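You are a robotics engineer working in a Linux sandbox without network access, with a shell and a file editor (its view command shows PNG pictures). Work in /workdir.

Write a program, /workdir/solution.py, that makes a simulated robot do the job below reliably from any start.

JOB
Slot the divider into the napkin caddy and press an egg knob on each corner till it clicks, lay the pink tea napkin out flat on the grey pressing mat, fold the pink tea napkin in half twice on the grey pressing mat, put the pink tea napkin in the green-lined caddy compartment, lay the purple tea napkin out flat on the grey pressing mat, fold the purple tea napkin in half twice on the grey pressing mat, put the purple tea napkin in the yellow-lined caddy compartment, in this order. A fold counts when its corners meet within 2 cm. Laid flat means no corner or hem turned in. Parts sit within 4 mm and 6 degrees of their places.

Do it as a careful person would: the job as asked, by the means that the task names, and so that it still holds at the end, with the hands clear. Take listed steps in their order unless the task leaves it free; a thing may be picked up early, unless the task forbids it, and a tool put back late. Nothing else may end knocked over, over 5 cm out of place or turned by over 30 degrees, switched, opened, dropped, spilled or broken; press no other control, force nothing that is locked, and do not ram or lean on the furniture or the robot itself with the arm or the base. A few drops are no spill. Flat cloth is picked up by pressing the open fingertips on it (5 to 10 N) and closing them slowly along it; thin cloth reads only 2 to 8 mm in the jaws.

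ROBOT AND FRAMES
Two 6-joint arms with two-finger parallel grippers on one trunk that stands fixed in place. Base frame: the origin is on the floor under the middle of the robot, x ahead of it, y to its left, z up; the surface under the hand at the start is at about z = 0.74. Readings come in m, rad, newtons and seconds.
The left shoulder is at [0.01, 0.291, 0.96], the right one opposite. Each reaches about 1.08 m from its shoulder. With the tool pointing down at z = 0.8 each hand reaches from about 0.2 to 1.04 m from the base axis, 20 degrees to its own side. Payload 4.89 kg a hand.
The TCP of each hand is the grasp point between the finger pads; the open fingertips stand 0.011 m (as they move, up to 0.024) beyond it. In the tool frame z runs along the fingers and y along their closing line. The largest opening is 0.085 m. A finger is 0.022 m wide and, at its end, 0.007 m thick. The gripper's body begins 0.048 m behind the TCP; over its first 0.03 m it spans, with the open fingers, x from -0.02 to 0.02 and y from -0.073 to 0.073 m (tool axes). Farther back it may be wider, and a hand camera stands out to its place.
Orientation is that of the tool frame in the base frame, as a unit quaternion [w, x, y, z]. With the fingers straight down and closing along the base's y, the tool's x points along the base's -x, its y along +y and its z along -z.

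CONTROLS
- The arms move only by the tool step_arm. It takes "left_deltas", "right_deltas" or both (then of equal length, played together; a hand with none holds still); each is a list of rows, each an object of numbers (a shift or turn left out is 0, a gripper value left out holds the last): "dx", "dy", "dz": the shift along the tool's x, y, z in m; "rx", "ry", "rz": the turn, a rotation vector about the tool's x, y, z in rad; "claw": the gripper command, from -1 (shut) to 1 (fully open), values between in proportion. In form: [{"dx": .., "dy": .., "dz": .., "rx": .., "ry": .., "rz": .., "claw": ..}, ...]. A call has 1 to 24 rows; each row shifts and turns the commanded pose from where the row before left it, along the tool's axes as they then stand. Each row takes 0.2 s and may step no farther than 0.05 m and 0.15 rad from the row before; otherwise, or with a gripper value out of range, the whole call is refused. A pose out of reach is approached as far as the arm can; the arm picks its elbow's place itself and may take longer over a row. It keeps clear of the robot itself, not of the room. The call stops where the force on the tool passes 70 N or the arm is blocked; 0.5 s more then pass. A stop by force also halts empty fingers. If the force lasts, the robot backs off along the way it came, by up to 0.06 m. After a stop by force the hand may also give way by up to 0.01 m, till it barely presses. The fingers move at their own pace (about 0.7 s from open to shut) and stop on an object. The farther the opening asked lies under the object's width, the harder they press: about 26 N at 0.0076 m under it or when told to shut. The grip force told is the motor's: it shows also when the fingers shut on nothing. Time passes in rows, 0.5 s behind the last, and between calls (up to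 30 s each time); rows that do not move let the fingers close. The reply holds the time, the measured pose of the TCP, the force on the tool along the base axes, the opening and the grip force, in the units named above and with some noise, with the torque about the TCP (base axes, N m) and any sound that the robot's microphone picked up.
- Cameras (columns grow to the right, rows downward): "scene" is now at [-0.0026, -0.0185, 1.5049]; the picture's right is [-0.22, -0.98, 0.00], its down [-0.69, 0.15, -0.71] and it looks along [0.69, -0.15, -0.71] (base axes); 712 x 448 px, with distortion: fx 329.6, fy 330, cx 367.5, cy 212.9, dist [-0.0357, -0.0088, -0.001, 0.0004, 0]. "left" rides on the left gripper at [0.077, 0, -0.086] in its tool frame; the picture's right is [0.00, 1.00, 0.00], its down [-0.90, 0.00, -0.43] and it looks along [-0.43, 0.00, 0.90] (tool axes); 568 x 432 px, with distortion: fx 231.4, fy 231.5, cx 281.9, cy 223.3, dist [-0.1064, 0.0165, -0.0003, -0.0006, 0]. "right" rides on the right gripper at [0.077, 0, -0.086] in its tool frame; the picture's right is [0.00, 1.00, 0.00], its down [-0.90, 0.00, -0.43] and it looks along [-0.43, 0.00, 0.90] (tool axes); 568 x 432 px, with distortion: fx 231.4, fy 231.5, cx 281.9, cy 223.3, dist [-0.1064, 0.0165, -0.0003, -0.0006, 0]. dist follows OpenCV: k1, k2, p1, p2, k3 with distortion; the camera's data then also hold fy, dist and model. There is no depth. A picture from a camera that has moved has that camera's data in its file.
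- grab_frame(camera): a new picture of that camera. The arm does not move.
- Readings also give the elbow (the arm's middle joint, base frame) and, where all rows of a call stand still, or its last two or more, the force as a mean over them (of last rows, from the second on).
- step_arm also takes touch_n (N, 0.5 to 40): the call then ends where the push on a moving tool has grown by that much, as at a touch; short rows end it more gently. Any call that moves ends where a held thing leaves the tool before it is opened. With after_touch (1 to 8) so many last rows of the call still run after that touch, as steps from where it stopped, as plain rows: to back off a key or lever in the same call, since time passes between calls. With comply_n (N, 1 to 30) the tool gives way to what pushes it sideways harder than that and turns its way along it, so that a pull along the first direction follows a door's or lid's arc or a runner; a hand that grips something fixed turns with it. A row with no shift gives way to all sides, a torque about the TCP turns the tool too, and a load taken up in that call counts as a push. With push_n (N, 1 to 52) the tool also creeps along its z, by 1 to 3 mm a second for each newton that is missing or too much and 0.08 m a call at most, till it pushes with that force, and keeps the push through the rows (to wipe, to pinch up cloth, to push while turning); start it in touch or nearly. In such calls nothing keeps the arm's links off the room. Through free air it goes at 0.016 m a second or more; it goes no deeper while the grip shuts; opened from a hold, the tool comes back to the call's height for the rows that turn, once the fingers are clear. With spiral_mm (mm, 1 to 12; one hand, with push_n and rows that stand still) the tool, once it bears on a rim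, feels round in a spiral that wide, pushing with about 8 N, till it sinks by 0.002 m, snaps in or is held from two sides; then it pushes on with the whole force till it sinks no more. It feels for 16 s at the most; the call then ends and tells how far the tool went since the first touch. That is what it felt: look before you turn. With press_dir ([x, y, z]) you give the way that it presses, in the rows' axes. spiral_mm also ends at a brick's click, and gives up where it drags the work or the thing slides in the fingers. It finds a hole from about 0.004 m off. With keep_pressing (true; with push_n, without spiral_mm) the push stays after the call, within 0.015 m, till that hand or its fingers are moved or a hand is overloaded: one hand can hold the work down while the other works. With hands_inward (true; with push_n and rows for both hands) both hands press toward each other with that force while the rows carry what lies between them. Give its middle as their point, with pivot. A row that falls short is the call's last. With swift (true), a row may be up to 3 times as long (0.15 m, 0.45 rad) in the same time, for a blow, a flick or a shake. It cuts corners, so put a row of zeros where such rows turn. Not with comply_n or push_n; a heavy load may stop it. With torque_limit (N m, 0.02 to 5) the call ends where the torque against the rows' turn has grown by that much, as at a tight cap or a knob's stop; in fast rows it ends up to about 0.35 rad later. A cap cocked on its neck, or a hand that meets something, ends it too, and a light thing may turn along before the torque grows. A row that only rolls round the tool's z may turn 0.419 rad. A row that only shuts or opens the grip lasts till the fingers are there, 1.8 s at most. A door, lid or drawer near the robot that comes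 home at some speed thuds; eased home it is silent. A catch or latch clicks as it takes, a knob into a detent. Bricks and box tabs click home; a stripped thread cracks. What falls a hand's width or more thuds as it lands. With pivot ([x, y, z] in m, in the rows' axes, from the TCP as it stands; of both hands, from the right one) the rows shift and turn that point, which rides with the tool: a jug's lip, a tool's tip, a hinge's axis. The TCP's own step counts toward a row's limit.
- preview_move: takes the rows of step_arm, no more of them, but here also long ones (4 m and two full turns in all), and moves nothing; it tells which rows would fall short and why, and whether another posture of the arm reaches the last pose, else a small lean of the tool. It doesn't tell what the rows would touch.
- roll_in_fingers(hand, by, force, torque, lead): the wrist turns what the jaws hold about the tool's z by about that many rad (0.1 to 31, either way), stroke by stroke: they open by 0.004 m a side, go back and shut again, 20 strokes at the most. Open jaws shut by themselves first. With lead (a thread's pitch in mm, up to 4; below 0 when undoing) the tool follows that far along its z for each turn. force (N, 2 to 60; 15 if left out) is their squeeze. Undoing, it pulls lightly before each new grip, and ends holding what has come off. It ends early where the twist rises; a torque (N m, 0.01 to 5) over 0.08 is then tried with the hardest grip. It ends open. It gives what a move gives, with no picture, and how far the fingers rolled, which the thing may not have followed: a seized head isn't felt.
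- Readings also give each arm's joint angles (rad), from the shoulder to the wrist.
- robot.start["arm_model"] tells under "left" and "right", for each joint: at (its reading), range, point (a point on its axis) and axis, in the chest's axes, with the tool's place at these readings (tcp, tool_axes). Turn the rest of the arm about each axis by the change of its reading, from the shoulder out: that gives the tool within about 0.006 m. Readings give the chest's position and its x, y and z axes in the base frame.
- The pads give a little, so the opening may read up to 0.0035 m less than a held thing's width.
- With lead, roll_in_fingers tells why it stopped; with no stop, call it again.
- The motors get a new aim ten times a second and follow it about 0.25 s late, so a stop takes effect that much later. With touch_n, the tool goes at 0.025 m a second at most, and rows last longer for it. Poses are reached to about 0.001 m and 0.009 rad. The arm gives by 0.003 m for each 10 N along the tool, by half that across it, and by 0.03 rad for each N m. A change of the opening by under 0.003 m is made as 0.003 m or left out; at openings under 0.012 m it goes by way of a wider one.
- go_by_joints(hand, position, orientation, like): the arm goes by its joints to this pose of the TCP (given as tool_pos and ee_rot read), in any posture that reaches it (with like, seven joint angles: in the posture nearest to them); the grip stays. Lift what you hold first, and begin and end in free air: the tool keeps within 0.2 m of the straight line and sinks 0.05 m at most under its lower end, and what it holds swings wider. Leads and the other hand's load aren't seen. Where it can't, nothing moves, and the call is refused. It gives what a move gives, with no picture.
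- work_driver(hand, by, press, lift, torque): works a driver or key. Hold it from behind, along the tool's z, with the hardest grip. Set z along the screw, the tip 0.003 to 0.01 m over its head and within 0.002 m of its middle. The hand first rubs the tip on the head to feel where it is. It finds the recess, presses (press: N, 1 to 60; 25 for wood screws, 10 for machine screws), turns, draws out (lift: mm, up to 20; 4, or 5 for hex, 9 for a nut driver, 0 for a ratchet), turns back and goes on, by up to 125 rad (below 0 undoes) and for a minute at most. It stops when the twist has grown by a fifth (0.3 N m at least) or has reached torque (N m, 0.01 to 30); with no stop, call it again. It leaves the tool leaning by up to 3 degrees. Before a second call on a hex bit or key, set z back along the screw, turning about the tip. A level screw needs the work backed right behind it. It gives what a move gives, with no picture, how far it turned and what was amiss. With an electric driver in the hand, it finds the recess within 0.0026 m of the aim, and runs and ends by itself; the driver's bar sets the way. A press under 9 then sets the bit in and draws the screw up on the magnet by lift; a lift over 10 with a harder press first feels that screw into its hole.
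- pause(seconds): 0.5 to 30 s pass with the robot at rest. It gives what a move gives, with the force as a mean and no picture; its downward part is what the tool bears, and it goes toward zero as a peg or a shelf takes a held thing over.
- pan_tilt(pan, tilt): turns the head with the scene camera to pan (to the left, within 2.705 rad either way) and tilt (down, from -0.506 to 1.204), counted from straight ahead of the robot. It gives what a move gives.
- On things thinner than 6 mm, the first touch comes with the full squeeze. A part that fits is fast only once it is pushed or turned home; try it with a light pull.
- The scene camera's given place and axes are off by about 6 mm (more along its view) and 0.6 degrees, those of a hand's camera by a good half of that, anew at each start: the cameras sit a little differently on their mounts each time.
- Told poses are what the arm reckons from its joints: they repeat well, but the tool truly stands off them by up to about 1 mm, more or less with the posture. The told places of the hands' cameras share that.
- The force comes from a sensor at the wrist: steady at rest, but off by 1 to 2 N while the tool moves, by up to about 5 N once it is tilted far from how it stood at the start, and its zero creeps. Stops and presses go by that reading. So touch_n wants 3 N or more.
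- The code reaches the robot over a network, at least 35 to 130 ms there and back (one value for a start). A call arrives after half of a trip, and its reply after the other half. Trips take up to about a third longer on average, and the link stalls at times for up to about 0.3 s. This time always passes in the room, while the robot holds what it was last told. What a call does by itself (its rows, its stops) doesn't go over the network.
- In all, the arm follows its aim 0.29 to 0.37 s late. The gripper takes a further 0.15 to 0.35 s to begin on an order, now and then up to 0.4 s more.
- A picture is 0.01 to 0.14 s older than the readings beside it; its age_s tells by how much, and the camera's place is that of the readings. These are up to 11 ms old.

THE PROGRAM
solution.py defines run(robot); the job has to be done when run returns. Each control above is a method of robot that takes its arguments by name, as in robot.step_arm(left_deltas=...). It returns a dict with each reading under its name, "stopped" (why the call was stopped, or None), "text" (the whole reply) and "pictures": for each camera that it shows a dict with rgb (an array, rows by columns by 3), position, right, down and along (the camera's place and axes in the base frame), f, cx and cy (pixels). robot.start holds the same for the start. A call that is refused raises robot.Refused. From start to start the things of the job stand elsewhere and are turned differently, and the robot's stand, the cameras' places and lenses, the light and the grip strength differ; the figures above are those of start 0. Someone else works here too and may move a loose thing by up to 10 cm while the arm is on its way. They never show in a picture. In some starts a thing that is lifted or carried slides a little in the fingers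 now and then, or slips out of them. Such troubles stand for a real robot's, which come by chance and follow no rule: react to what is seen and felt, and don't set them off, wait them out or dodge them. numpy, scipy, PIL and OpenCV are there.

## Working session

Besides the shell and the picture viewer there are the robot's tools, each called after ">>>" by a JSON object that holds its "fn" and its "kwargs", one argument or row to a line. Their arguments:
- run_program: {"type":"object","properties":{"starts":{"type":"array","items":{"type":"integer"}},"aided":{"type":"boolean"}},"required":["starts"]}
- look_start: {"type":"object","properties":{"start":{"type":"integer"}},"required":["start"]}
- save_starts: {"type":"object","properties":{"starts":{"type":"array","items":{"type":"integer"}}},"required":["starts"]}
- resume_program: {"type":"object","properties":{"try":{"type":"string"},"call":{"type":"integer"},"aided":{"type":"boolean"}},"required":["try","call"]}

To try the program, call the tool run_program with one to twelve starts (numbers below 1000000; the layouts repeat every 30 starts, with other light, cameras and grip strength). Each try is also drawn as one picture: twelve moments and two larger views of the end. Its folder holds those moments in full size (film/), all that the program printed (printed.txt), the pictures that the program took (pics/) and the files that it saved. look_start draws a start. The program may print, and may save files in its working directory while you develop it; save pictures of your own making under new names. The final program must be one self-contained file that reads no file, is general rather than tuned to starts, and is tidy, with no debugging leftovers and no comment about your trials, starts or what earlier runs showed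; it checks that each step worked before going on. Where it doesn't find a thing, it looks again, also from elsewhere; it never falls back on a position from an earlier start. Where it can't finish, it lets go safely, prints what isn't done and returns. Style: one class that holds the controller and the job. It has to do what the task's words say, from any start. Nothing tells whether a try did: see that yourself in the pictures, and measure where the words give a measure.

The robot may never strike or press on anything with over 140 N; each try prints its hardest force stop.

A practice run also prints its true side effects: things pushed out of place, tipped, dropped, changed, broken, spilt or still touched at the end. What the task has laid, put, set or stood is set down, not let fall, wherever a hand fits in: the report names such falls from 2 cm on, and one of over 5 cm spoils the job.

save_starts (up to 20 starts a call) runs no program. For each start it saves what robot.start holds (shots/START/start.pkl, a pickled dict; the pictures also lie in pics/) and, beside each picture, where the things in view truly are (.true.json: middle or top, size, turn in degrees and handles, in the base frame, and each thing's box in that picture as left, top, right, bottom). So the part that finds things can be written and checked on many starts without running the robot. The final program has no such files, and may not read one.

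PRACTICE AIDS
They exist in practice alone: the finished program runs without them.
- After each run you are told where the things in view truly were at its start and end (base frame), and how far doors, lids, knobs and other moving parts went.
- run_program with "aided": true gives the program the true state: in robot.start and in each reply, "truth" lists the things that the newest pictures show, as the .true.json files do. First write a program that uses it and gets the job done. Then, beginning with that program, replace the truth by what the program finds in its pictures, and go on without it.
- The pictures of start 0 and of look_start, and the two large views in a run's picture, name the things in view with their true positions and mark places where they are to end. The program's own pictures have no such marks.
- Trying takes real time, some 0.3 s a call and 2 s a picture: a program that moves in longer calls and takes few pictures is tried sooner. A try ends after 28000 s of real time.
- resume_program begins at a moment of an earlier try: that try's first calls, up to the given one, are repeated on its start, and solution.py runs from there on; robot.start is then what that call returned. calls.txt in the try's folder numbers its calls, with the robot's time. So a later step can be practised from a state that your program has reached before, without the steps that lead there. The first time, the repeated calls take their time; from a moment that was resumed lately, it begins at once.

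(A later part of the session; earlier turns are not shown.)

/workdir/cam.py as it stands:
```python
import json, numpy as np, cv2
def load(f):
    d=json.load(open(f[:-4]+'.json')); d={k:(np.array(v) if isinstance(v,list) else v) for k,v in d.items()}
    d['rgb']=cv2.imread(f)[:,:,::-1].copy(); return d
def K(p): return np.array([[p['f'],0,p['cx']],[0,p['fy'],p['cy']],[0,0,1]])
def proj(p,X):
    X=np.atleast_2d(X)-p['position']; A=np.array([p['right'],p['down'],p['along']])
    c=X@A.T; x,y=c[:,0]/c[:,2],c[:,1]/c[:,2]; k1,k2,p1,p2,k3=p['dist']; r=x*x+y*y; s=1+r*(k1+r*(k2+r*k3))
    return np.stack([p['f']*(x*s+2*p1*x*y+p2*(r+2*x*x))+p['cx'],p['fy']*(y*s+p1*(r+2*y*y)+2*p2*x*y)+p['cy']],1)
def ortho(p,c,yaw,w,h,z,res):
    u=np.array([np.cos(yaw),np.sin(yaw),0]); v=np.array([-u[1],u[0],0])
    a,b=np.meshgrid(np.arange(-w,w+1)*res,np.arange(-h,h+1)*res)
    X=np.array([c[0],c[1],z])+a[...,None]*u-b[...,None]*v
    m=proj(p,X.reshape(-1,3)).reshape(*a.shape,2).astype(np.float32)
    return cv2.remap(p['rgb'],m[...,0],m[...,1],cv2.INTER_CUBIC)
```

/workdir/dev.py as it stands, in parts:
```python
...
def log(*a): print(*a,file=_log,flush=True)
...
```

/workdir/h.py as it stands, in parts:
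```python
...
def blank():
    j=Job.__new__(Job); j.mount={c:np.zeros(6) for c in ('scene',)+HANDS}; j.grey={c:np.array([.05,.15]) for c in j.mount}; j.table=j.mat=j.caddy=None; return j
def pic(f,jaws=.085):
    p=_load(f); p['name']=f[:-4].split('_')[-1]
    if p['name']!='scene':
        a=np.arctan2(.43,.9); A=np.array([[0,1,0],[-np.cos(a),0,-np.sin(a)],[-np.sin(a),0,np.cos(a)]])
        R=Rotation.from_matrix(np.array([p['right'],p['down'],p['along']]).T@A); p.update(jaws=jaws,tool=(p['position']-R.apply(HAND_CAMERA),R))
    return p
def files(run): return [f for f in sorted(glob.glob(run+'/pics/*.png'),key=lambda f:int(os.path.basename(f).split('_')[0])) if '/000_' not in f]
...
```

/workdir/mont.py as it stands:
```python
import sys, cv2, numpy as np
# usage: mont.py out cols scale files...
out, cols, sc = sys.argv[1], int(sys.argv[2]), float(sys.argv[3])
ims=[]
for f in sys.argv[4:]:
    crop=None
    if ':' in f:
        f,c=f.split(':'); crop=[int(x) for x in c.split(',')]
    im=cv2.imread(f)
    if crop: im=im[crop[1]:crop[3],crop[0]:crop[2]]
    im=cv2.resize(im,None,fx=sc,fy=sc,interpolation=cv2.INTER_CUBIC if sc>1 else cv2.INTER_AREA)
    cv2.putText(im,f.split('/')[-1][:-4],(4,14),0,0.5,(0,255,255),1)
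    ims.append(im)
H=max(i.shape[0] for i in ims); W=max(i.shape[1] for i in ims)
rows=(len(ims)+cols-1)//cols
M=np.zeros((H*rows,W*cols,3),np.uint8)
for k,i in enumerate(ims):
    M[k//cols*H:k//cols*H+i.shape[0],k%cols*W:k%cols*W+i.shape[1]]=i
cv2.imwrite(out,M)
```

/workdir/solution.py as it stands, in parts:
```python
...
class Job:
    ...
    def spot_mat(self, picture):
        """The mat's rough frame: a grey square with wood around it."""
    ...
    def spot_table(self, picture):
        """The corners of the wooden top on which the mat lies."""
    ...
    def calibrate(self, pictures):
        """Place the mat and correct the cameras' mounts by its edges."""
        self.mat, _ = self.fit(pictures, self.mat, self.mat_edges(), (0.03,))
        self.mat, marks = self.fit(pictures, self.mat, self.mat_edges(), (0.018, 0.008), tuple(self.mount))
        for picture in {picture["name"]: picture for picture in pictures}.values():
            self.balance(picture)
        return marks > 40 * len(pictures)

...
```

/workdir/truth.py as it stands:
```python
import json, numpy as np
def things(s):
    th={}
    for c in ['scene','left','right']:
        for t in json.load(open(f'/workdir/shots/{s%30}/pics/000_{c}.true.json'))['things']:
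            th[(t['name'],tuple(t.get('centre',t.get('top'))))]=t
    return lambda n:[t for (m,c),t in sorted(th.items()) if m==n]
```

```bash
cd /workdir && cat > t16.py <<'E'
from h import *
run='runs/046_start37'; F=files(run); rng=np.random.default_rng(0)
for k in range(6):
    j=blank(); P=[pic(f) for f in F[:7]]
    for p in P[1:]:
        if k: p['tool']=(p['tool'][0]+rng.normal(0,.0003,3),p['tool'][1]*Rotation.from_rotvec(rng.normal(0,.002,3))); p['jaws']+=rng.normal(0,.0003)
    j.mat=j.spot_mat(P[0]); j.table=j.spot_table(P[0]); j.calibrate(P); print(j.mat,j.mount['right'],j.mount['left'][3:],j.mount['scene'][3:])
E
python3 t16.py; sed -n 1,11p runs/046_start37/log.txt | cut -c1-200; diff <(cat $(ls src/*.py | grep -v 99_run)) <(head -1293 runs/046_start37/solution.py) | head; R=runs/046_start37/pics; python3 mont.py tmp/m1.png 3 0.8 $R/002_scene.png $R/004_left.png $R/007_left.png $R/009_left.png $R/013_right.png $R/016_right.png $R/018_right.png
```

```text
[ 0.6525 -0.0576  0.0036] [ 0.0026  0.0019 -0.0098  0.0049  0.0021  0.0019] [-0.0019 -0.0001  0.0014] [-0.0042 -0.0116 -0.001 ]
[ 0.6525 -0.0576  0.0037] [ 0.0026  0.0018 -0.0098  0.0052  0.002   0.002 ] [-0.0021 -0.0001  0.0014] [-0.003  -0.0112 -0.002 ]
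[ 0.6525 -0.0576  0.0039] [ 0.0028  0.0019 -0.0098  0.005   0.0024  0.0023] [-0.0019 -0.0003  0.0016] [-0.0041 -0.0116 -0.0007]
[ 0.6525 -0.0576  0.0041] [ 0.003   0.0017 -0.0098  0.0053  0.0029  0.0026] [-0.0019 -0.0009  0.0018] [-0.0042 -0.0113 -0.0007]
[ 0.6525 -0.0577  0.0025] [ 0.0024  0.0019 -0.0098  0.005   0.0021  0.0008] [-0.002  -0.0006  0.0001] [-0.0041 -0.0126 -0.0022]
[ 0.6533 -0.0574  0.0437] [-0.0008  0.002  -0.0098  0.0048 -0.0167  0.0381] [-0.0019  0.0032  0.0434] [-0.0031  0.0196  0.0233]
  . t=2.9/2 n11 l 0.4602 0.5594 1.0795 f+0.1-0.9+0.4 o85.1 g0 r 0.4604 -0.5601 1.0802 f+0.3+0.4-0.2 o85.1 g0  
  . t=7.5/6 n18 l 0.6206 -0.0978 1.0293 f-0.4+0.3+0.3 o85.1 g0  
  . t=11.3/9 n15 l 0.7041 -0.0690 0.9498 f-0.3-0.6+0.9 o85.1 g0  
  . t=15.0/12 n15 l 0.6800 0.0161 1.0298 f+0.0-0.4-0.2 o85.1 g0  
  . t=19.0/17 n16 l 0.4602 0.5602 1.0793 f+0.4+0.1+0.1 o85.1 g0  
  . t=23.2/20 n17 r 0.6267 0.0227 1.0292 f-0.3+0.6+0.1 o85.1 g0  
  . t=27.0/24 n15 r 0.7060 -0.0138 0.9492 f+0.0+0.2+0.0 o85.1 g0  
  . t=30.8/27 n15 r 0.6748 -0.0962 1.0294 f+0.9-0.6-0.2 o85.1 g0  
  . t=34.4/30 n14 r 0.4601 -0.5605 1.0793 f+0.5-0.6+0.1 o85.1 g0  
  . t=40.0/35 n17 r 0.6972 -0.3453 0.9487 f-0.5+0.2+0.1 o85.1 g0  
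  . t=44.3/38 n17 r 0.4601 -0.5601 1.0796 f+0.8+0.3-0.3 o85.1 g0  
```

```bash
cd /workdir && for s in 32 33; do echo == $s; grep -n "^DRAW" runs/046_start$s/log.txt | tail -3 | cut -c1-260; L=$(grep -n "^DRAW" runs/046_start$s/log.txt | tail -$((s==32?2:1)) | head -1 | cut -d: -f1); sed -n "$L,+26p" runs/046_start$s/log.txt | cut -c1-230; done; grep -c "left the tool" runs/04[56]*/log.txt
```

```text
== 32
569:DRAW 30 pink spread 0.09 (0.14, 0.788, [[0.393, 0.089, 0.636], [0.36, 0.153, 0.538], [0.363, 0.085, 0.637], [0.503, 0.106, 0.776]]) {'left': [0.39, 0.18, -0.66, 0.0], 'right': [0.49, 0.12, 2.48, 0.0]} (-0.9061467851194722, False)
587:DRAW 31 pink spread 0.10 (0.19, 0.773, [[0.386, 0.077, 0.624], [0.401, 0.188, 0.532], [0.361, 0.126, 0.58], [0.443, 0.031, 0.773]]) {'left': [0.41, 0.04, -0.49, 0.0]} (0.0, False)
603:DRAW 32 pink spread 0.09 (0.18, 0.774, [[0.402, 0.079, 0.624], [0.406, 0.166, 0.525], [0.363, 0.055, 0.578], [0.446, 0.046, 0.767]]) {'left': [0.39, 0.15, -0.75, 0.0]} (0.0, False)
DRAW 31 pink spread 0.10 (0.19, 0.773, [[0.386, 0.077, 0.624], [0.401, 0.188, 0.532], [0.361, 0.126, 0.58], [0.443, 0.031, 0.773]]) {'left': [0.41, 0.04, -0.49, 0.0]} (0.0, False)
  . t=1124.9/2315 n15 l 0.4151 0.0533 0.8448 f+1.5-0.2+0.5 o40.3 g0  ['stops so far: 5, the hardest at 70 N']
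  . t=1126.8/2317 n6 l 0.4155 0.0524 0.7679 f+0.5+0.2+8.1 o40.7 g1  ['stops so far: 5, the hardest at 70 N']
  . t=1128.0/2319 n3 l 0.4157 0.0529 0.7678 f-0.1-0.1+10.7 o40.7 g2 {'push_n': 10.0} ['stops so far: 5, the hardest at 70 N']
PRESS {'left': ([-0.36, 0.25, -0.02], [-0.1, -0.1, 10.7], array([-0.0109,  0.0035, -0.0028]))}
  . t=1132.3/2328 n18 l 0.4219 0.0664 0.7694 f-5.9-5.6+9.1 o1.9 g10 {'push_n': 10.0} ['stops so far: 5, the hardest at 70 N']
  . t=1133.6/2331 n3 l 0.4237 0.0693 0.7830 f+1.1+0.2+0.0 o1.9 g9  ['stops so far: 5, the hardest at 70 N']
BITE (0.04, 0.006, 0.0022, 10.0, 0.08) {'left': (0.0019, 9.2)}
  . t=1135.2/2336 n22 l 0.4091 0.0686 0.9380 f+1.2+0.3+0.4 o0.0 g0  ['stops so far: 5, the hardest at 70 N', 'stopped in row 6 (left hand): the held thing left the tool']
  . t=1138.4/2340 n13 l 0.7930 0.0526 0.7788 f+1.1+0.3+0.7 o0.0 g0  ['stops so far: 5, the hardest at 70 N']
  . t=1139.7/2341 n1 l 0.7930 0.0526 0.7790 f+1.0+0.1+0.7 o15.2 g0  ['stops so far: 5, the hardest at 70 N']
  . t=1140.7/2341 n2 l 0.7929 0.0525 0.8195 f+1.3+0.3+0.2 o15.2 g0  ['stops so far: 5, the hardest at 70 N']
  . t=1143.2/2343 n9 l 0.6597 -0.0371 1.0688 f+1.3+0.3+0.6 o85.1 g0  ['stops so far: 5, the hardest at 70 N']
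  . t=1145.7/2345 n8 l 0.4791 0.0613 1.1488 f+1.2+0.0+0.1 o85.1 g0  ['stops so far: 5, the hardest at 70 N']
FLAT 0.091 missing [0.001  0.0127 0.0674 0.001 ] sides [0.142 0.101 0.142 0.101]
  . t=1149.3/2348 n14 l 0.4589 0.5607 1.0796 f+1.6+0.3+0.4 o85.1 g0  ['stops so far: 5, the hardest at 70 N']
DRAW 32 pink spread 0.09 (0.18, 0.774, [[0.402, 0.079, 0.624], [0.406, 0.166, 0.525], [0.363, 0.055, 0.578], [0.446, 0.046, 0.767]]) {'left': [0.39, 0.15, -0.75, 0.0]} (0.0, False)
  . t=1153.4/2351 n14 l 0.3853 0.1384 0.8439 f+1.9+0.1+0.3 o40.0 g0  ['stops so far: 5, the hardest at 70 N']
  . t=1155.5/2353 n6 l 0.3861 0.1384 0.7652 f+1.3+0.1+0.5 o40.0 g0  ['stops so far: 5, the hardest at 70 N']
  . t=1156.8/2357 n3 l 0.3862 0.1387 0.7633 f-1.1+1.9+11.7 o40.3 g2 {'push_n': 10.0} ['stops so far: 5, the hardest at 70 N']
PRESS {'left': ([0.18, 0.07, 0.0], [-1.1, 1.9, 11.7], array([ 0.0037, -0.0001,  0.0056]))}
  . t=1161.0/2370 n18 l 0.3741 0.1250 0.7649 f+1.5+0.7+4.1 o3.0 g4 {'push_n': 10.0} ['stops so far: 5, the hardest at 70 N']
  . t=1162.3/2374 n3 l 0.3734 0.1253 0.7773 f+1.3+0.0+0.0 o1.9 g44  ['stops so far: 5, the hardest at 70 N']
BITE (0.04, 0.006, 0.0022, 10.0, 0.08) {'left': (0.0019, 43.7)}
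  . t=1164.5/2382 n22 l 0.3533 0.1041 1.0536 f+1.3+0.1+0.1 o0.0 g35  ['stops so far: 5, the hardest at 70 N', 'stopped in row 8 (left hand): the held thing left the tool']
  . t=1168.1/2389 n15 l 0.7941 0.0519 0.7802 f+1.2+0.1+0.3 o0.0 g36  ['stops so far: 5, the hardest at 70 N']
  . t=1169.4/2390 n1 l 0.7941 0.0518 0.7804 f+1.2-0.1+0.2 o14.8 g0  ['stops so far: 5, the hardest at 70 N']
== 33
410:DRAW 20 pink spread 0.47 (0.46, 0.772, [[0.435, 0.048, 0.76], [0.432, 0.063, 0.762], [0.4, -0.216, 0.756], [0.41, -0.217, 0.759]]) {'left': [0.43, 0.03, -1.69, 0.0], 'right': [0.4, -0.18, 1.45, 0.0]} (0.12093474281312133, True)
426:DRAW 21 pink spread 0.48 (0.46, 0.764, [[0.676, 0.007, 0.757], [0.687, 0.021, 0.746], [0.693, -0.249, 0.757], [0.685, -0.23, 0.746]]) {'left': [0.55, -0.0, -1.56, 0.0], 'right': [0.55, -0.23, 1.58, 0.0]} (-0.006472401527295446, True)
443:DRAW 22 pink spread 0.31 (0.3, 0.797, [[0.397, -0.23, 0.746], [0.396, -0.167, 0.758], [0.57, -0.274, 0.746], [0.578, -0.288, 0.773]]) {'left': [0.44, -0.13, -0.19, 0.15], 'right': [0.55, -0.16, 2.96, 0.15]} (-1.3846643706877855, False)
DRAW 22 pink spread 0.31 (0.3, 0.797, [[0.397, -0.23, 0.746], [0.396, -0.167, 0.758], [0.57, -0.274, 0.746], [0.578, -0.288, 0.773]]) {'left': [0.44, -0.13, -0.19, 0.15], 'right': [0.55, -0.16, 2.96, 0.15]} (-1.3846643706877855, F
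  . t=848.6/1737 n24 l 0.3975 -0.0589 0.8381 f-1.2+0.2+0.3 o35.6 g0 r 0.5801 -0.2552 0.8400 f+0.2-1.8-0.7 o35.6 g0  ['stops so far: 15, the hardest at 70 N']
  . t=850.1/1739 n4 l 0.4300 -0.1453 0.8097 f-1.2+0.7+0.8 o35.6 g0 r 0.5471 -0.1678 0.8114 f+0.2-0.9-0.4 o35.6 g0  ['stops so far: 15, the hardest at 70 N']
  . t=851.4/1742 n3 l 0.4302 -0.1448 0.7707 f-1.3+0.8+1.8 o36.1 g0 r 0.5468 -0.1683 0.7720 f-0.3-1.4-0.4 o35.6 g0  ['stops so far: 15, the hardest at 70 N']
  . t=852.8/1747 n3 l 0.4304 -0.1452 0.7702 f-4.5+2.3+10.1 o36.1 g1 r 0.5468 -0.1683 0.7698 f-1.1-0.6+14.4 o36.3 g2 {'push_n': 12.0} ['stops so far: 15, the hardest at 70 N']
PRESS {'left': ([0.15, -0.04, 0.05], [-4.5, 2.3, 10.1], array([ 0.0021, -0.0043,  0.0028])), 'right': ([0.03, 0.02, -0.03], [-1.1, -0.6, 14.4], array([ 0.0033, -0.0046,  0.0015]))}
  . t=856.7/1767 n16 l 0.4290 -0.1609 0.7711 f+1.1+6.6+10.7 o2.0 g33 r 0.5447 -0.1834 0.7709 f-1.0+2.6+13.5 o2.0 g34 {'push_n': 12.0} ['stops so far: 15, the hardest at 70 N']
  . t=858.0/1772 n3 l 0.4283 -0.1618 0.7826 f-0.9+0.1+0.5 o2.0 g34 r 0.5431 -0.1847 0.7822 f-0.3-1.3-0.7 o2.0 g34  ['stops so far: 15, the hardest at 70 N']
BITE (0.036, 0.006, 0.0014, 12.0, 0.04) {'left': (0.002, 33.8), 'right': (0.002, 34.2)}
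  . t=863.1/1805 n24 l 0.2490 -0.0503 0.9786 f+0.2+2.3+0.4 o2.0 g34 r 0.1272 -0.2327 0.9903 f-1.5-2.2+0.1 o0.0 g28  ["right hand out of reach, approached as far as the arm can: row 22 (row 22: the arm would meet the robot's body; 
  . t=863.9/1809 n17 l 0.2595 -0.0497 0.9756 f-0.6+0.5+1.0 o2.0 g34 r 0.1394 -0.2327 0.9878 f-0.7-1.5-0.1 o0.0 g28  ['stops so far: 15, the hardest at 70 N', 'stopped in row 1 (right hand): the held thing left the tool']
  . t=865.2/1814 n1 l 0.2600 -0.0495 0.9754 f-0.8+0.5+1.4 o14.7 g0 r 0.1397 -0.2327 0.9879 f-0.9-1.1-0.1 o14.7 g0  ['stops so far: 15, the hardest at 70 N']
  . t=866.3/1818 n2 l 0.2604 -0.0436 1.0145 f-1.5+0.2+0.7 o14.7 g0 r 0.1393 -0.2384 1.0272 f-1.0-1.5+0.1 o14.7 g0  ['stops so far: 15, the hardest at 70 N']
  . t=870.4/1832 n17 l 0.4602 0.5607 1.0803 f-0.8+0.7+0.3 o14.7 g0  ['stops so far: 15, the hardest at 70 N']
  . t=875.0/1846 n14 r 0.6151 -0.0878 1.0688 f+0.1-1.1-0.5 o85.1 g0  ['stops so far: 15, the hardest at 70 N']
  . t=878.6/1858 n14 r 0.4596 -0.5600 1.0801 f+0.0-0.5+0.2 o85.1 g0  ['stops so far: 15, the hardest at 70 N']
  . t=882.3/1870 n14 r 0.6145 -0.0876 1.0290 f+0.0-1.5-0.7 o85.1 g0  ['stops so far: 15, the hardest at 70 N']
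  . t=884.9/1879 n8 r 0.8221 -0.0973 1.0327 f-0.4-1.1-0.3 o85.1 g0  ['stops so far: 15, the hardest at 70 N']
  . t=888.3/1890 n13 r 0.6136 -0.4918 1.0297 f+0.0-1.6-0.7 o85.1 g0  ['stops so far: 15, the hardest at 70 N']
  . t=890.8/1899 n8 r 0.8358 -0.4846 1.0296 f-0.5-1.1-0.9 o85.1 g0  ['stops so far: 15, the hardest at 70 N']
  . t=894.0/1911 n12 r 0.4593 -0.5601 1.0803 f-0.8-1.0-0.5 o85.1 g0  ['stops so far: 15, the hardest at 70 N']
  . t=898.0/1923 n11 l 0.6185 0.2240 1.0297 f-1.0+0.8-0.1 o85.1 g0  ['stops so far: 15, the hardest at 70 N']
  . t=900.4/1931 n8 l 0.8388 0.2269 1.0297 f-0.9+1.2+1.0 o85.1 g0  ['stops so far: 15, the hardest at 70 N']
STUCK the pink napkin was not found
  . t=904.1/1942 n14 l 0.4599 0.5598 1.0801 f-0.5+0.6+0.4 o85.1 g0  ['stops so far: 15, the hardest at 70 N']
END 904.1 1941.7546963691711
runs/045_start0/log.txt:3
runs/045_start1/log.txt:2
runs/045_start13/log.txt:1
runs/045_start17/log.txt:0
runs/045_start2/log.txt:1
runs/045_start20/log.txt:4
runs/045_start24/log.txt:1
runs/045_start27/log.txt:1
runs/045_start28/log.txt:1
runs/045_start5/log.txt:3
runs/045_start7/log.txt:5
runs/045_start8/log.txt:0
runs/046_start31/log.txt:3
runs/046_start32/log.txt:13
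runs/046_start33/log.txt:4
runs/046_start34/log.txt:6
runs/046_start35/log.txt:5
runs/046_start36/log.txt:1
runs/046_start37/log.txt:0
runs/046_start38/log.txt:10
runs/046_start39/log.txt:7
runs/046_start40/log.txt:13
runs/046_start41/log.txt:3
runs/046_start42/log.txt:10
```

```bash
cd /workdir && sed -n '/def bite_poses/,/def hold(/p' tmp/src_045/50_cloth.py; grep -n "BITE\|Bite" tmp/src_045/00_head.py; L=$(grep -n "^DRAW 3 " runs/045_start7/log.txt | cut -d: -f1); sed -n "$L,+26p" runs/045_start7/log.txt | cut -c1-200; cat t13.py; python3 t13.py 046 | head -60
```

```text
    def bite_poses(self, grips, bite, width, rise=0.0):
        """The poses in which the jaws, open by width, straddle a hem: the inner finger stays on one spot
        of the cloth, and the hand rolls so that the outer finger bears on the table."""
        poses = {}
        for hand, (point, normal, yaw, lean) in grips.items():
            roll = -bite.roll * np.sign(self.across(self.heading(yaw)) @ normal)
            place = point - (bite.width - bite.gap - width / 2) * normal
            z = self.floor(point) + FINGER_HALF * abs(np.sin(lean)) + rise
            poses[hand] = self.tipped(place, z, yaw, lean, roll)
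        return poses

    def can_bite(self, grips, bite):
        stages = [self.bite_poses(grips, bite, width, rise) for width, rise in ((bite.width, 0.04), (0.0, -0.01))]
        return all(self.apart(poses) and all(map(self.reachable, poses, poses.values())) for poses in stages)

    def reach_poses(self, poses, jaws=None, **options):
        return self.move({hand: [pose] for hand, pose in poses.items()}, jaws, **options)

    def plough(self, grips, bite):
        """Press the open fingertips down across a hem and shut them along it; True if every hand got cloth."""
        if not self.travel(self.bite_poses(grips, bite, bite.width, bite.hover), bite.width, 0.84):
            return False
        self.reach_poses(self.bite_poses(grips, bite, bite.width, 0.001), step=0.015)
        for width, rest in ((bite.width, 2), (0.55 * bite.width, 1), (0.0, 3), (0.0, 2)):
            poses = self.bite_poses(grips, bite, width)
            for hand in grips:
                poses[hand][2] = self.pose[hand][2]
            self.reach_poses(poses, width, rest=rest, push_n=bite.force)
            if not width and all(self.reading[hand + "_gripper_force"] > 15 for hand in grips):
                break
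        self.reach_poses(self.bite_poses(grips, bite, 0.0, 0.012), step=0.01)
        log('BITE', tuple(bite), {hand: (self.opening(hand), self.reading[hand + "_gripper_force"]) for hand in grips})
        return self.holding(grips)

    def hold(self, grips, bite):
44:Bite = namedtuple("Bite", "width gap roll force hover")
45:HEAP_BITE = Bite(0.040, 0.006, 0.06, 8.0, 0.08)
46:HEM_BITE = Bite(0.026, 0.006, 0.05, 6.0, 0.03)
47:FOLD_BITE = Bite(0.026, 0.006, 0.04, 8.0, 0.03)
48:DOUBLE_BITE = Bite(0.036, 0.005, 0.075, 10.0, 0.03)
49:STOW_BITE = Bite(0.036, 0.005, 0.09, 10.0, 0.03)
DRAW 3 pink spread 0.55 (0.54, 0.77, [[0.777, 0.1, 0.748], [0.554, -0.088, 0.747], [0.694, -0.232, 0.746], [0.774, -0.11, 0.759]]) {'left': [0.74, 0.08, -2.44, 0.0], 'right': [0.58, -0.05, 0.7, 0.0]} 
  . t=288.2/467 n24 l 0.7460 0.0756 0.8380 f+0.6+0.0+0.1 o36.0 g0 r 0.5841 -0.0589 0.8401 f-0.5-0.8+0.3 o36.4 g0  
  . t=289.3/468 n2 l 0.7462 0.0763 0.8080 f+0.4-0.3+0.9 o36.0 g0 r 0.5851 -0.0594 0.8107 f-0.1+0.0+0.8 o36.4 g0  
  . t=290.6/471 n3 l 0.7462 0.0762 0.7684 f-0.5-0.7+1.5 o36.0 g0 r 0.5850 -0.0594 0.7710 f-0.2-0.1+0.7 o36.4 g0  
  . t=291.9/474 n3 l 0.7465 0.0761 0.7683 f-1.7+0.3+10.5 o36.4 g1 r 0.5849 -0.0595 0.7689 f-2.2-1.7+11.5 o36.7 g2 {'push_n': 10.0} 
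  . t=293.6/478 n2 l 0.7524 0.0697 0.7696 f-0.6-1.3+10.3 o19.6 g1 r 0.5901 -0.0653 0.7696 f-3.4+2.0+11.8 o20.6 g1 {'push_n': 10.0} 
  . t=295.7/485 n4 l 0.7588 0.0627 0.7701 f+0.2+0.2+9.2 o2.4 g5 r 0.5973 -0.0737 0.7704 f-1.0-1.4+11.2 o2.4 g4 {'push_n': 10.0} 
  . t=297.0/489 n3 l 0.7589 0.0627 0.7701 f+0.0+0.3+9.1 o2.4 g5 r 0.5973 -0.0737 0.7704 f+0.3-2.0+11.0 o2.4 g3 {'push_n': 10.0} 
  . t=298.1/493 n2 l 0.7578 0.0630 0.7757 f+0.0-0.3-0.2 o2.4 g4 r 0.5966 -0.0735 0.7764 f+0.7-0.2-0.2 o2.4 g3  
BITE (0.036, 0.006, 0.03, 10.0, 0.04) {'left': (0.0024, 3.9), 'right': (0.0024, 3.3)}
  . t=302.7/510 n20 l 0.3723 0.0468 0.8459 f-0.2-0.1+0.3 o2.4 g4 r 0.3722 -0.1636 0.8447 f+0.5+0.3+0.6 o2.4 g4  
  . t=305.8/523 n12 l 0.7676 0.0480 0.7796 f+0.2-0.3+0.8 o2.4 g4 r 0.7679 -0.1624 0.7793 f+0.0-0.5+0.4 o2.4 g3  
  . t=307.1/526 n1 l 0.7675 0.0479 0.7795 f+0.3-0.3+0.5 o15.0 g0 r 0.7678 -0.1625 0.7793 f+0.5-0.4+0.1 o15.0 g0  
  . t=308.2/528 n2 l 0.7662 0.0478 0.8187 f+0.5-0.1-0.4 o15.0 g0 r 0.7668 -0.1628 0.8192 f-0.8-0.7-0.2 o15.0 g0  
  . t=312.3/533 n17 l 0.4609 0.5582 1.0830 f+0.5-0.5-0.1 o15.0 g0  
  . t=315.6/537 n13 r 0.7138 -0.0360 1.0696 f-0.3-0.5-0.2 o85.1 g0  
FLAT 0.963 missing [0.0007 0.0004 0.006  0.0017] sides [0.2877 0.2926 0.2861 0.2943]
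TRUE flat [[0.8, 0.079, 0.754], [0.787, -0.201, 0.754], [0.496, -0.2, 0.748], [0.512, 0.087, 0.748]] 0.95 0.759 sides 280 291 287 288 diag 413 398
  . t=319.7/542 n16 r 0.4612 -0.5606 1.0781 f+0.5-0.5+0.0 o85.1 g0  
DRAW 4 pink spread 0.96 (0.95, 0.759, [[0.8, 0.079, 0.754], [0.787, -0.201, 0.754], [0.496, -0.2, 0.748], [0.512, 0.087, 0.748]]) {'left': [0.5, 0.05, -1.61, 0.0], 'right': [0.49, -0.16, 1.53, 0.0]} (
  . t=325.1/548 n19 l 0.5104 0.0529 0.8003 f+0.3-0.3+0.8 o26.2 g0 r 0.4998 -0.1607 0.7991 f-0.1-0.2+0.6 o25.9 g0  
  . t=326.1/550 n2 l 0.5106 0.0530 0.7714 f+0.0-0.3+0.6 o26.2 g0 r 0.4997 -0.1607 0.7706 f-0.1-0.5+0.3 o25.9 g0  
  . t=327.4/553 n3 l 0.5107 0.0531 0.7695 f-2.0+1.3+10.6 o26.2 g1 r 0.4999 -0.1608 0.7697 f-1.2-1.6+8.1 o25.9 g0 {'push_n': 8.0} 
  . t=329.2/557 n2 l 0.5164 0.0532 0.7699 f-1.5-0.4+8.8 o14.7 g1 r 0.5055 -0.1601 0.7701 f-1.2+0.3+9.3 o14.3 g0 {'push_n': 8.0} 
  . t=330.6/562 n4 l 0.5224 0.0527 0.7701 f-2.6+0.6+7.2 o0.0 g24 r 0.5126 -0.1607 0.7703 f-2.1+0.5+5.0 o1.8 g30 {'push_n': 8.0} 
  . t=331.6/564 n2 l 0.5232 0.0528 0.7784 f+0.2-0.2+0.1 o0.0 g24 r 0.5119 -0.1609 0.7783 f-0.2-0.3+0.3 o1.8 g30  ['stopped in row 2 (left hand): the held thing left the tool']
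BITE (0.026, 0.006, 0.04, 8.0, 0.03) {'left': (0.0, 24.4), 'right': (0.0018, 30.5)}
import re,glob,sys
for d in sorted(glob.glob(f'runs/{sys.argv[1]}_*')):
    L=open(d+'/log.txt').read().split('\n'); last=0; out=[]
    for i,l in enumerate(L):
        m=re.search(r'stopped in row (\d+) \((\w+) hand\): the force on the tool passed',l)
        if m:
            h=m.group(2)[0]; p=re.search(' '+h+r' (\S+) (\S+) (\S+) f(\S+) o(\S+)',l); n=re.search(r' n(\d+)',l).group(1); pn=re.search(r"push_n': (\d+)",l)
            out.append('%s r%s/%s (%.2f %.2f %.3f) o%s p%s'%(h,m.group(1),n,*map(float,p.groups()[:3]),p.group(5),pn and pn.group(1)))
    if out: print(d[-2:],' | '.join(out))
31 r r1/3 (0.43 -0.19 0.771) o1.6 pNone | r r5/10 (0.41 -0.19 0.771) o0.0 p14 | r r3/3 (0.41 -0.19 0.770) o0.0 p14 | r r5/10 (0.41 -0.19 0.770) o0.0 p14 | l r3/3 (0.41 0.07 0.770) o0.0 p14 | r r9/12 (0.40 -0.19 0.770) o2.0 p14 | l r12/12 (0.43 0.07 0.770) o1.6 p14 | r r2/10 (0.42 -0.18 0.771) o13.2 p14 | r r3/3 (0.42 -0.17 0.771) o0.0 p14
32 r r16/16 (0.47 -0.13 0.772) o1.9 p20 | r r1/3 (0.48 -0.13 0.770) o1.5 p14 | l r10/10 (0.47 0.14 0.771) o1.1 p14 | l r6/6 (0.41 0.16 0.769) o40.0 pNone | l r15/16 (0.41 0.12 0.770) o2.2 p12
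33 r r3/3 (0.41 -0.21 0.770) o21.1 p14 | r r6/10 (0.41 -0.21 0.770) o1.5 p14 | r r3/3 (0.42 -0.21 0.770) o0.0 p14 | r r2/10 (0.41 -0.20 0.770) o16.7 p14 | r r3/3 (0.42 -0.20 0.770) o0.0 p14 | r r2/10 (0.40 -0.20 0.770) o6.8 p14 | r r3/3 (0.41 -0.20 0.770) o0.0 p14 | r r3/10 (0.41 -0.20 0.770) o10.8 p14 | r r3/3 (0.41 -0.20 0.770) o0.0 p14 | r r12/12 (0.40 -0.20 0.770) o0.0 p14 | r r5/10 (0.41 -0.20 0.770) o0.0 p14 | r r3/3 (0.42 -0.20 0.770) o0.0 p14 | r r9/12 (0.40 -0.20 0.771) o0.0 p14 | r r9/12 (0.40 -0.20 0.772) o0.9 p14 | r r13/16 (0.42 -0.20 0.772) o2.0 p20
34 r r8/12 (0.44 -0.22 0.771) o1.6 p14 | r r9/12 (0.42 -0.20 0.772) o0.0 p14 | r r6/12 (0.40 -0.21 0.771) o12.2 p14 | r r14/16 (0.42 -0.20 0.771) o1.9 p12 | r r3/3 (0.41 -0.24 0.771) o22.4 p14 | r r4/10 (0.41 -0.24 0.771) o12.5 p14 | r r3/3 (0.41 -0.23 0.770) o3.2 p14 | r r7/12 (0.44 -0.25 0.771) o4.8 p14
35 r r2/10 (0.47 -0.19 0.770) o15.1 p14 | r r3/3 (0.47 -0.19 0.770) o0.0 p14 | r r2/5 (0.51 0.11 0.770) o2.9 pNone | r r4/4 (0.51 0.12 0.767) o37.1 pNone | r r16/16 (0.50 -0.15 0.770) o2.5 p32 | r r10/12 (0.46 -0.19 0.770) o1.4 p14 | r r13/16 (0.47 -0.20 0.772) o1.4 p32
41 r r12/12 (0.49 -0.11 0.770) o1.6 p14 | r r12/12 (0.48 -0.15 0.772) o0.0 p20 | r r3/3 (0.49 -0.15 0.770) o1.6 p14 | r r22/22 (0.47 -0.11 0.772) o2.1 p20
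42 l r2/3 (0.50 0.17 0.770) o1.6 p14
```

```bash
cd /workdir && python3 - <<'E'
import re,glob
for f in sorted(glob.glob('runs/04[3-6]_*/log.txt')):
    L=open(f).read().split('\n'); out=[]; bite=None; nb=0
    for i,l in enumerate(L):
        if l.startswith('BITE'): bite=l; nb+=1; bi=i
        m=re.search(r"stopped in row (\d+) \((\w+) hand\): the held thing left",l)
        if m:
            if L[i+1].startswith('BITE'): continue
            h=m.group(2); p=re.search(' '+h[0]+r' (\S+) (\S+) (\S+) f',l)
            if bite is None: out.append('RIGID t=%s'%l.split()[1]); continue
            o=re.search(h+r"': \((\S+), (\S+)\)",bite)
            out.append('%s+%d r%s z%s o%s g%s w%s'%(h[0],i-bi,m.group(1),p.group(3)[:4],o and o.group(1),o and o.group(2),bite.split()[1][1:-1]))
    print(f[5:-8],nb,' | '.join(out))
E
```

```text
043_start0 0 RIGID t=t=222.8/204
043_start1 0 
043_start13 0 RIGID t=t=458.4/596
043_start17 0 
043_start2 0 RIGID t=t=333.1/419 | RIGID t=t=403.9/518
043_start5 0 RIGID t=t=272.4/300 | RIGID t=t=366.0/416 | RIGID t=t=394.8/446
044_start2 0 
044_start20 0 
044_start7 0 
045_start0 10 RIGID t=t=140.9/192 | RIGID t=t=263.7/350 | l+13 r2 z0.77 o0.0023 g7.1 w0.026
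045_start1 12 l+1 r6 z0.96 o0.0008 g9.5 w0.026
045_start13 16 
045_start17 12 
045_start2 17 
045_start20 12 RIGID t=t=187.8/254 | RIGID t=t=238.8/317
045_start24 0 RIGID t=t=209.6/260
045_start27 12 
045_start28 0 RIGID t=t=62.6/71
045_start5 5 RIGID t=t=165.5/201 | r+12 r2 z0.77 o0.0 g34.6 w0.026
045_start7 14 RIGID t=t=103.6/134 | RIGID t=t=140.8/185 | r+1 r12 z1.06 o0.0018 g30.0 w0.036
045_start8 0 
046_start31 32 r+14 r12 z0.77 o0.002 g35.4 w0.036 | l+12 r5 z0.77 o0.002 g3.0 w0.022
046_start32 28 r+1 r5 z0.93 o0.0022 g6.6 w0.036 | l+2 r12 z1.07 o0.003 g9.5 w0.036 | l+1 r8 z1.07 o0.0019 g44.2 w0.04 | l+1 r8 z1.04 o0.0022 g9.4 w0.04 | r+1 r10 z1.12 o0.0033 g8.5 w0.036 | r+1 r7 z1.05 o0.0022 g6.2 w0.036 | l+2 r5 z1.19 o0.0015 g43.1 w0.036 | r+1 r6 z0.97 o0.0015 g43.8 w0.036 | l+1 r6 z0.93 o0.0019 g9.2 w0.04 | l+1 r8 z1.05 o0.0019 g43.7 w0.04
046_start33 21 l+1 r21 z0.95 o0.002 g5.4 w0.022 | l+1 r19 z0.92 o0.0024 g4.8 w0.036 | r+2 r1 z0.98 o0.002 g34.2 w0.036
046_start34 14 RIGID t=t=184.6/169 | RIGID t=t=223.0/212 | r+4 r5 z0.77 o0.0016 g26.4 w0.026 | r+2 r9 z0.96 o0.0016 g27.0 w0.026
046_start35 27 RIGID t=t=179.8/164
046_start36 0 RIGID t=t=55.9/51
046_start37 0 
046_start38 46 
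046_start39 14 RIGID t=t=171.1/137
046_start40 34 
046_start41 30 
046_start42 29 RIGID t=t=182.8/169
```

```bash
cd /workdir && for s in 045_start0 045_start20 045_start7 046_start34 046_start35 046_start42; do grep -B2 -m1 "held thing left" runs/$s/log.txt | cut -c1-200 | sed "s/'press_dir.*\]}//"; echo; done; grep -n "held thing left\|^DRAW" runs/046_start32/log.txt | cut -c1-175 | head -50; python3 mont.py tmp/m1.png 7 0.55 $(ls runs/046_start32/d*.png)
```

```text
  . t=138.1/188 n2 r 0.9537 -0.5369 0.8243 f-0.9+0.2-0.9 o46.4 g0  
  . t=139.9/191 n1 r 0.9540 -0.5369 0.8280 f-0.9+0.6+4.7 o0.0 g16  
  . t=140.9/192 n2 r 0.9540 -0.5372 0.8418 f-0.9+0.2-0.8 o0.0 g21  ['stopped in row 2 (right hand): the held thing left the tool']

  . t=185.1/251 n2 r 0.8479 -0.5855 0.8270 f+0.2+0.2-1.2 o46.1 g0  
  . t=186.9/254 n1 r 0.8478 -0.5856 0.8282 f-0.3+0.1+2.6 o0.0 g17  
  . t=187.8/254 n2 r 0.8477 -0.5845 0.8419 f-0.3-0.1-1.3 o0.0 g22  ['stopped in row 2 (right hand): the held thing left the tool']

  . t=101.2/130 n2 r 0.8762 -0.2801 0.8264 f+0.3-0.4-0.4 o46.5 g0  
  . t=102.8/133 n1 r 0.8767 -0.2803 0.8284 f-0.3-0.4+4.6 o0.0 g20  
  . t=103.6/134 n2 r 0.8770 -0.2802 0.8420 f+0.6-0.3-0.6 o0.0 g25  ['stopped in row 2 (right hand): the held thing left the tool']

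  . t=182.1/166 n2 r 0.8691 -0.5184 0.8254 f+0.9-0.6-0.8 o46.1 g0  
  . t=183.7/168 n1 r 0.8691 -0.5186 0.8281 f+0.6+0.4+5.1 o0.0 g16  
  . t=184.6/169 n2 r 0.8688 -0.5184 0.8423 f+0.7-0.2-0.2 o0.0 g22  ['stopped in row 2 (right hand): the held thing left the tool']

  . t=177.0/161 n2 r 0.8023 -0.5340 0.8267 f-0.3-0.5-0.6 o46.4 g0  
  . t=179.0/163 n1 r 0.8020 -0.5337 0.8278 f-0.7-0.4+1.9 o0.0 g18  
  . t=179.8/164 n2 r 0.8022 -0.5339 0.8415 f-0.6-0.3+0.0 o0.0 g23  ['stopped in row 2 (right hand): the held thing left the tool']

  . t=180.3/166 n2 r 0.8899 -0.3492 0.8263 f+0.0+0.2-0.9 o46.4 g0  
  . t=181.9/168 n1 r 0.8899 -0.3487 0.8279 f-0.7+0.0+2.5 o0.0 g19  
  . t=182.8/169 n2 r 0.8901 -0.3486 0.8428 f+0.5-0.1-0.8 o0.0 g23  ['stopped in row 2 (right hand): the held thing left the tool']

108:DRAW 1 pink spread 0.18 (0.2, 0.805, [[0.537, 0.441, 0.742], [0.51, 0.34, 0.741], [0.443, 0.229, 0.741], [0.511, 0.358, 0.785]]) {'left': [0.5, 0.42, 0.64, 0.0]} (0.0, Fal
125:DRAW 2 pink spread 0.38 (0.38, 0.776, [[0.826, 0.09, 0.764], [0.595, 0.121, 0.747], [0.448, -0.009, 0.75], [0.62, 0.128, 0.751]]) {'left': [0.57, 0.12, -2.31, 0.0], 'right
142:DRAW 3 pink spread 0.63 (0.61, 0.768, [[0.47, 0.136, 0.746], [0.742, 0.078, 0.746], [0.76, -0.118, 0.758], [0.532, 0.022, 0.746]]) {'left': [0.51, 0.14, -0.11, 0.0], 'righ
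159:DRAW 4 pink spread 0.91 (0.89, 0.767, [[0.745, 0.125, 0.754], [0.701, -0.135, 0.746], [0.488, -0.194, 0.746], [0.456, 0.095, 0.746]]) {'left': [0.49, 0.1, 0.11, 0.0], 'rig
178:DRAW 5 pink spread 0.96 (0.95, 0.757, [[0.725, -0.146, 0.746], [0.439, -0.13, 0.746], [0.455, 0.164, 0.747], [0.746, 0.135, 0.746]]) {'left': [0.45, 0.15, -1.65, 0.0], 'ri
185:  . t=354.1/622 n3 l 0.4670 0.1471 0.7824 f+0.3+0.9-0.8 o1.9 g4 r 0.4548 -0.1157 0.7842 f+1.5-0.4-0.5 o0.0 g0  ['stopped in row 3 (right hand): the held thing left the too
193:DRAW 6 pink spread 0.94 (0.92, 0.757, [[0.725, -0.146, 0.746], [0.441, -0.124, 0.746], [0.462, 0.164, 0.746], [0.745, 0.136, 0.746]]) {'left': [0.45, 0.14, -1.64, 0.0], 'r
213:DRAW 7 pink spread 0.50 (0.49, 0.762, [[0.465, -0.149, 0.746], [0.459, -0.15, 0.746], [0.449, 0.135, 0.762], [0.47, 0.145, 0.746]]) {} ()
244:DRAW 10 pink spread 0.51 (0.5, 0.759, [[0.462, -0.142, 0.746], [0.459, -0.143, 0.747], [0.446, 0.133, 0.758], [0.47, 0.144, 0.746]]) {'left': [0.45, 0.09, -1.57, 0.0], 'ri
260:DRAW 11 pink spread 0.85 (0.84, 0.767, [[0.454, -0.141, 0.746], [0.667, -0.124, 0.746], [0.687, 0.12, 0.762], [0.481, 0.145, 0.747]]) {'left': [0.52, 0.15, -0.1, 0.0], 'ri
281:DRAW 12 pink spread 0.86 (0.85, 0.768, [[0.442, 0.121, 0.746], [0.462, -0.097, 0.763], [0.721, -0.088, 0.762], [0.731, 0.114, 0.751]]) {'left': [0.46, 0.13, -0.03, 0.0], '
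289:  . t=542.0/1157 n3 l 0.4626 0.0935 0.7816 f-0.5+0.7-0.1 o0.0 g35 r 0.7123 0.0867 0.7787 f+0.1+0.7-0.5 o3.3 g0  ['stops so far: 1, the hardest at 70 N', 'stopped in row 3 
298:DRAW 13 pink spread 0.84 (0.84, 0.768, [[0.446, 0.12, 0.746], [0.462, -0.095, 0.764], [0.721, -0.088, 0.762], [0.729, 0.115, 0.746]]) {'left': [0.49, 0.12, -0.03, 0.0], 'r
317:DRAW 14 pink spread 0.83 (0.81, 0.766, [[0.71, 0.131, 0.746], [0.445, 0.068, 0.749], [0.439, -0.146, 0.746], [0.733, -0.147, 0.747]]) {'left': [0.69, -0.16, -3.17, 0.0], '
337:DRAW 15 pink spread 0.99 (0.98, 0.758, [[0.453, 0.157, 0.746], [0.443, -0.133, 0.758], [0.729, -0.151, 0.748], [0.74, 0.135, 0.746]]) {'left': [0.45, 0.14, -1.65, 0.0], 'r
358:DRAW 16 pink spread 0.50 (0.5, 0.759, [[0.459, 0.133, 0.748], [0.476, -0.149, 0.756], [0.463, -0.151, 0.748], [0.469, 0.137, 0.746]]) {} ()
390:DRAW 19 pink spread 0.47 (0.46, 0.77, [[0.463, 0.134, 0.752], [0.479, -0.145, 0.759], [0.461, -0.146, 0.756], [0.471, 0.133, 0.746]]) {'left': [0.46, 0.08, -1.57, 0.0], 'r
406:DRAW 20 pink spread 0.94 (0.92, 0.763, [[0.704, 0.124, 0.755], [0.747, -0.146, 0.75], [0.46, -0.165, 0.75], [0.462, 0.129, 0.749]]) {'left': [0.71, -0.16, -3.07, 0.0], 'ri
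427:DRAW 21 pink spread 1.00 (0.98, 0.755, [[0.465, 0.172, 0.747], [0.748, 0.121, 0.746], [0.723, -0.152, 0.754], [0.433, -0.119, 0.748]]) {'left': [0.69, -0.15, -3.26, 0.0], 
435:  . t=810.6/1812 n3 l 0.6890 -0.1228 0.7795 f+0.4+0.2+0.1 o1.5 g44 r 0.4729 -0.0972 0.7827 f+0.4+0.5+0.4 o0.7 g0  ['stops so far: 3, the hardest at 70 N', 'stopped in row 
450:DRAW 22 pink spread 0.35 (0.36, 0.762, [[0.343, 0.177, 0.716], [0.436, 0.147, 0.747], [0.727, 0.129, 0.755], [0.452, 0.111, 0.745]]) {'left': [0.67, 0.08, -2.92, 0.0], 'ri
459:  . t=856.8/1942 n20 l 0.5954 0.1201 0.9330 f-2.0-1.1-4.2 o2.2 g8 r 0.4396 0.0151 0.9363 f+0.9+0.7+0.5 o0.7 g0  ['stops so far: 3, the hardest at 70 N', 'stopped in row 5 
460:  . t=860.0/1957 n23 l 0.4982 0.1268 1.0797 f+0.8+0.0+0.4 o0.4 g0 r 0.3962 -0.0436 1.0782 f+0.8+0.7+0.4 o0.7 g0  ['stops so far: 3, the hardest at 70 N', 'stopped in row 1
469:DRAW 23 pink spread 0.34 (0.35, 0.787, [[0.337, 0.164, 0.727], [0.477, 0.162, 0.747], [0.7, 0.084, 0.746], [0.474, 0.118, 0.746]]) {'left': [0.66, 0.1, -2.92, 0.0], 'right
484:DRAW 24 pink spread 0.33 (0.34, 0.782, [[0.334, 0.155, 0.718], [0.473, 0.163, 0.747], [0.716, 0.096, 0.746], [0.474, 0.121, 0.746]]) {'left': [0.4, 0.17, -0.04, 0.15], 'ri
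492:DRAW 25 pink spread 0.33 (0.34, 0.782, [[0.334, 0.155, 0.718], [0.473, 0.163, 0.747], [0.716, 0.096, 0.746], [0.474, 0.121, 0.746]]) {'left': [0.4, 0.17, -0.03, 0.15], 'ri
500:DRAW 26 pink spread 0.33 (0.34, 0.782, [[0.334, 0.155, 0.718], [0.473, 0.163, 0.747], [0.716, 0.096, 0.746], [0.474, 0.121, 0.746]]) {'left': [0.41, 0.17, 0.07, 0.0]} (0.0
508:  . t=963.0/2100 n21 l 0.3809 0.1130 1.0747 f+0.5+0.1+0.2 o0.0 g35  ['stops so far: 4, the hardest at 70 N', 'stopped in row 8 (left hand): the held thing left the tool']
516:DRAW 27 pink spread 0.27 (0.3, 0.785, [[0.331, 0.1, 0.661], [0.479, 0.18, 0.746], [0.668, 0.137, 0.747], [0.473, 0.144, 0.746]]) {'left': [0.41, 0.15, 0.35, 0.0]} (0.0, Fa
524:  . t=992.5/2152 n22 l 0.3917 0.1012 1.0440 f+1.1+0.9+0.0 o0.4 g0  ['stops so far: 4, the hardest at 70 N', 'stopped in row 8 (left hand): the held thing left the tool']
532:DRAW 28 pink spread 0.26 (0.29, 0.81, [[0.346, 0.001, 0.676], [0.368, 0.114, 0.703], [0.583, 0.174, 0.747], [0.473, 0.143, 0.746]]) {'left': [0.41, 0.15, 0.18, 0.15], 'rig
541:  . t=1025.2/2198 n24 l 0.3671 0.1195 1.1241 f+0.6+0.2+0.1 o0.0 g11 r 0.4772 0.0507 1.1237 f+0.7+1.6+0.7 o0.0 g36  ['stops so far: 5, the hardest at 70 N', 'stopped in row
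550:DRAW 29 pink spread 0.19 (0.24, 0.783, [[0.377, 0.115, 0.641], [0.374, 0.186, 0.66], [0.442, 0.101, 0.769], [0.485, 0.145, 0.746]]) {'left': [0.4, 0.24, -0.41, 0.0], 'righ
559:  . t=1062.7/2250 n24 l 0.3670 0.1753 1.0473 f+3.4-2.2-8.3 o1.5 g44 r 0.4376 0.0952 1.0529 f+0.8+0.1+0.2 o0.7 g0  ['stops so far: 5, the hardest at 70 N', 'stopped in row 
560:  . t=1064.4/2255 n18 l 0.3485 0.1460 1.1905 f+0.5-0.2+0.8 o0.0 g35 r 0.3954 0.0451 1.1886 f+0.7+0.3+1.1 o0.7 g0  ['stops so far: 5, the hardest at 70 N', 'stopped in row 
569:DRAW 30 pink spread 0.09 (0.14, 0.788, [[0.393, 0.089, 0.636], [0.36, 0.153, 0.538], [0.363, 0.085, 0.637], [0.503, 0.106, 0.776]]) {'left': [0.39, 0.18, -0.66, 0.0], 'rig
578:  . t=1101.3/2300 n23 l 0.3592 0.1447 0.9804 f+1.3+0.5+0.3 o0.7 g0 r 0.4383 0.0617 0.9796 f+1.2+0.5+0.7 o0.0 g36  ['stops so far: 5, the hardest at 70 N', 'stopped in row 
587:DRAW 31 pink spread 0.10 (0.19, 0.773, [[0.386, 0.077, 0.624], [0.401, 0.188, 0.532], [0.361, 0.126, 0.58], [0.443, 0.031, 0.773]]) {'left': [0.41, 0.04, -0.49, 0.0]} (0.0
595:  . t=1135.2/2336 n22 l 0.4091 0.0686 0.9380 f+1.2+0.3+0.4 o0.0 g0  ['stops so far: 5, the hardest at 70 N', 'stopped in row 6 (left hand): the held thing left the tool']
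603:DRAW 32 pink spread 0.09 (0.18, 0.774, [[0.402, 0.079, 0.624], [0.406, 0.166, 0.525], [0.363, 0.055, 0.578], [0.446, 0.046, 0.767]]) {'left': [0.39, 0.15, -0.75, 0.0]} (0.
611:  . t=1164.5/2382 n22 l 0.3533 0.1041 1.0536 f+1.3+0.1+0.1 o0.0 g35  ['stops so far: 5, the hardest at 70 N', 'stopped in row 8 (left hand): the held thing left the tool']
```

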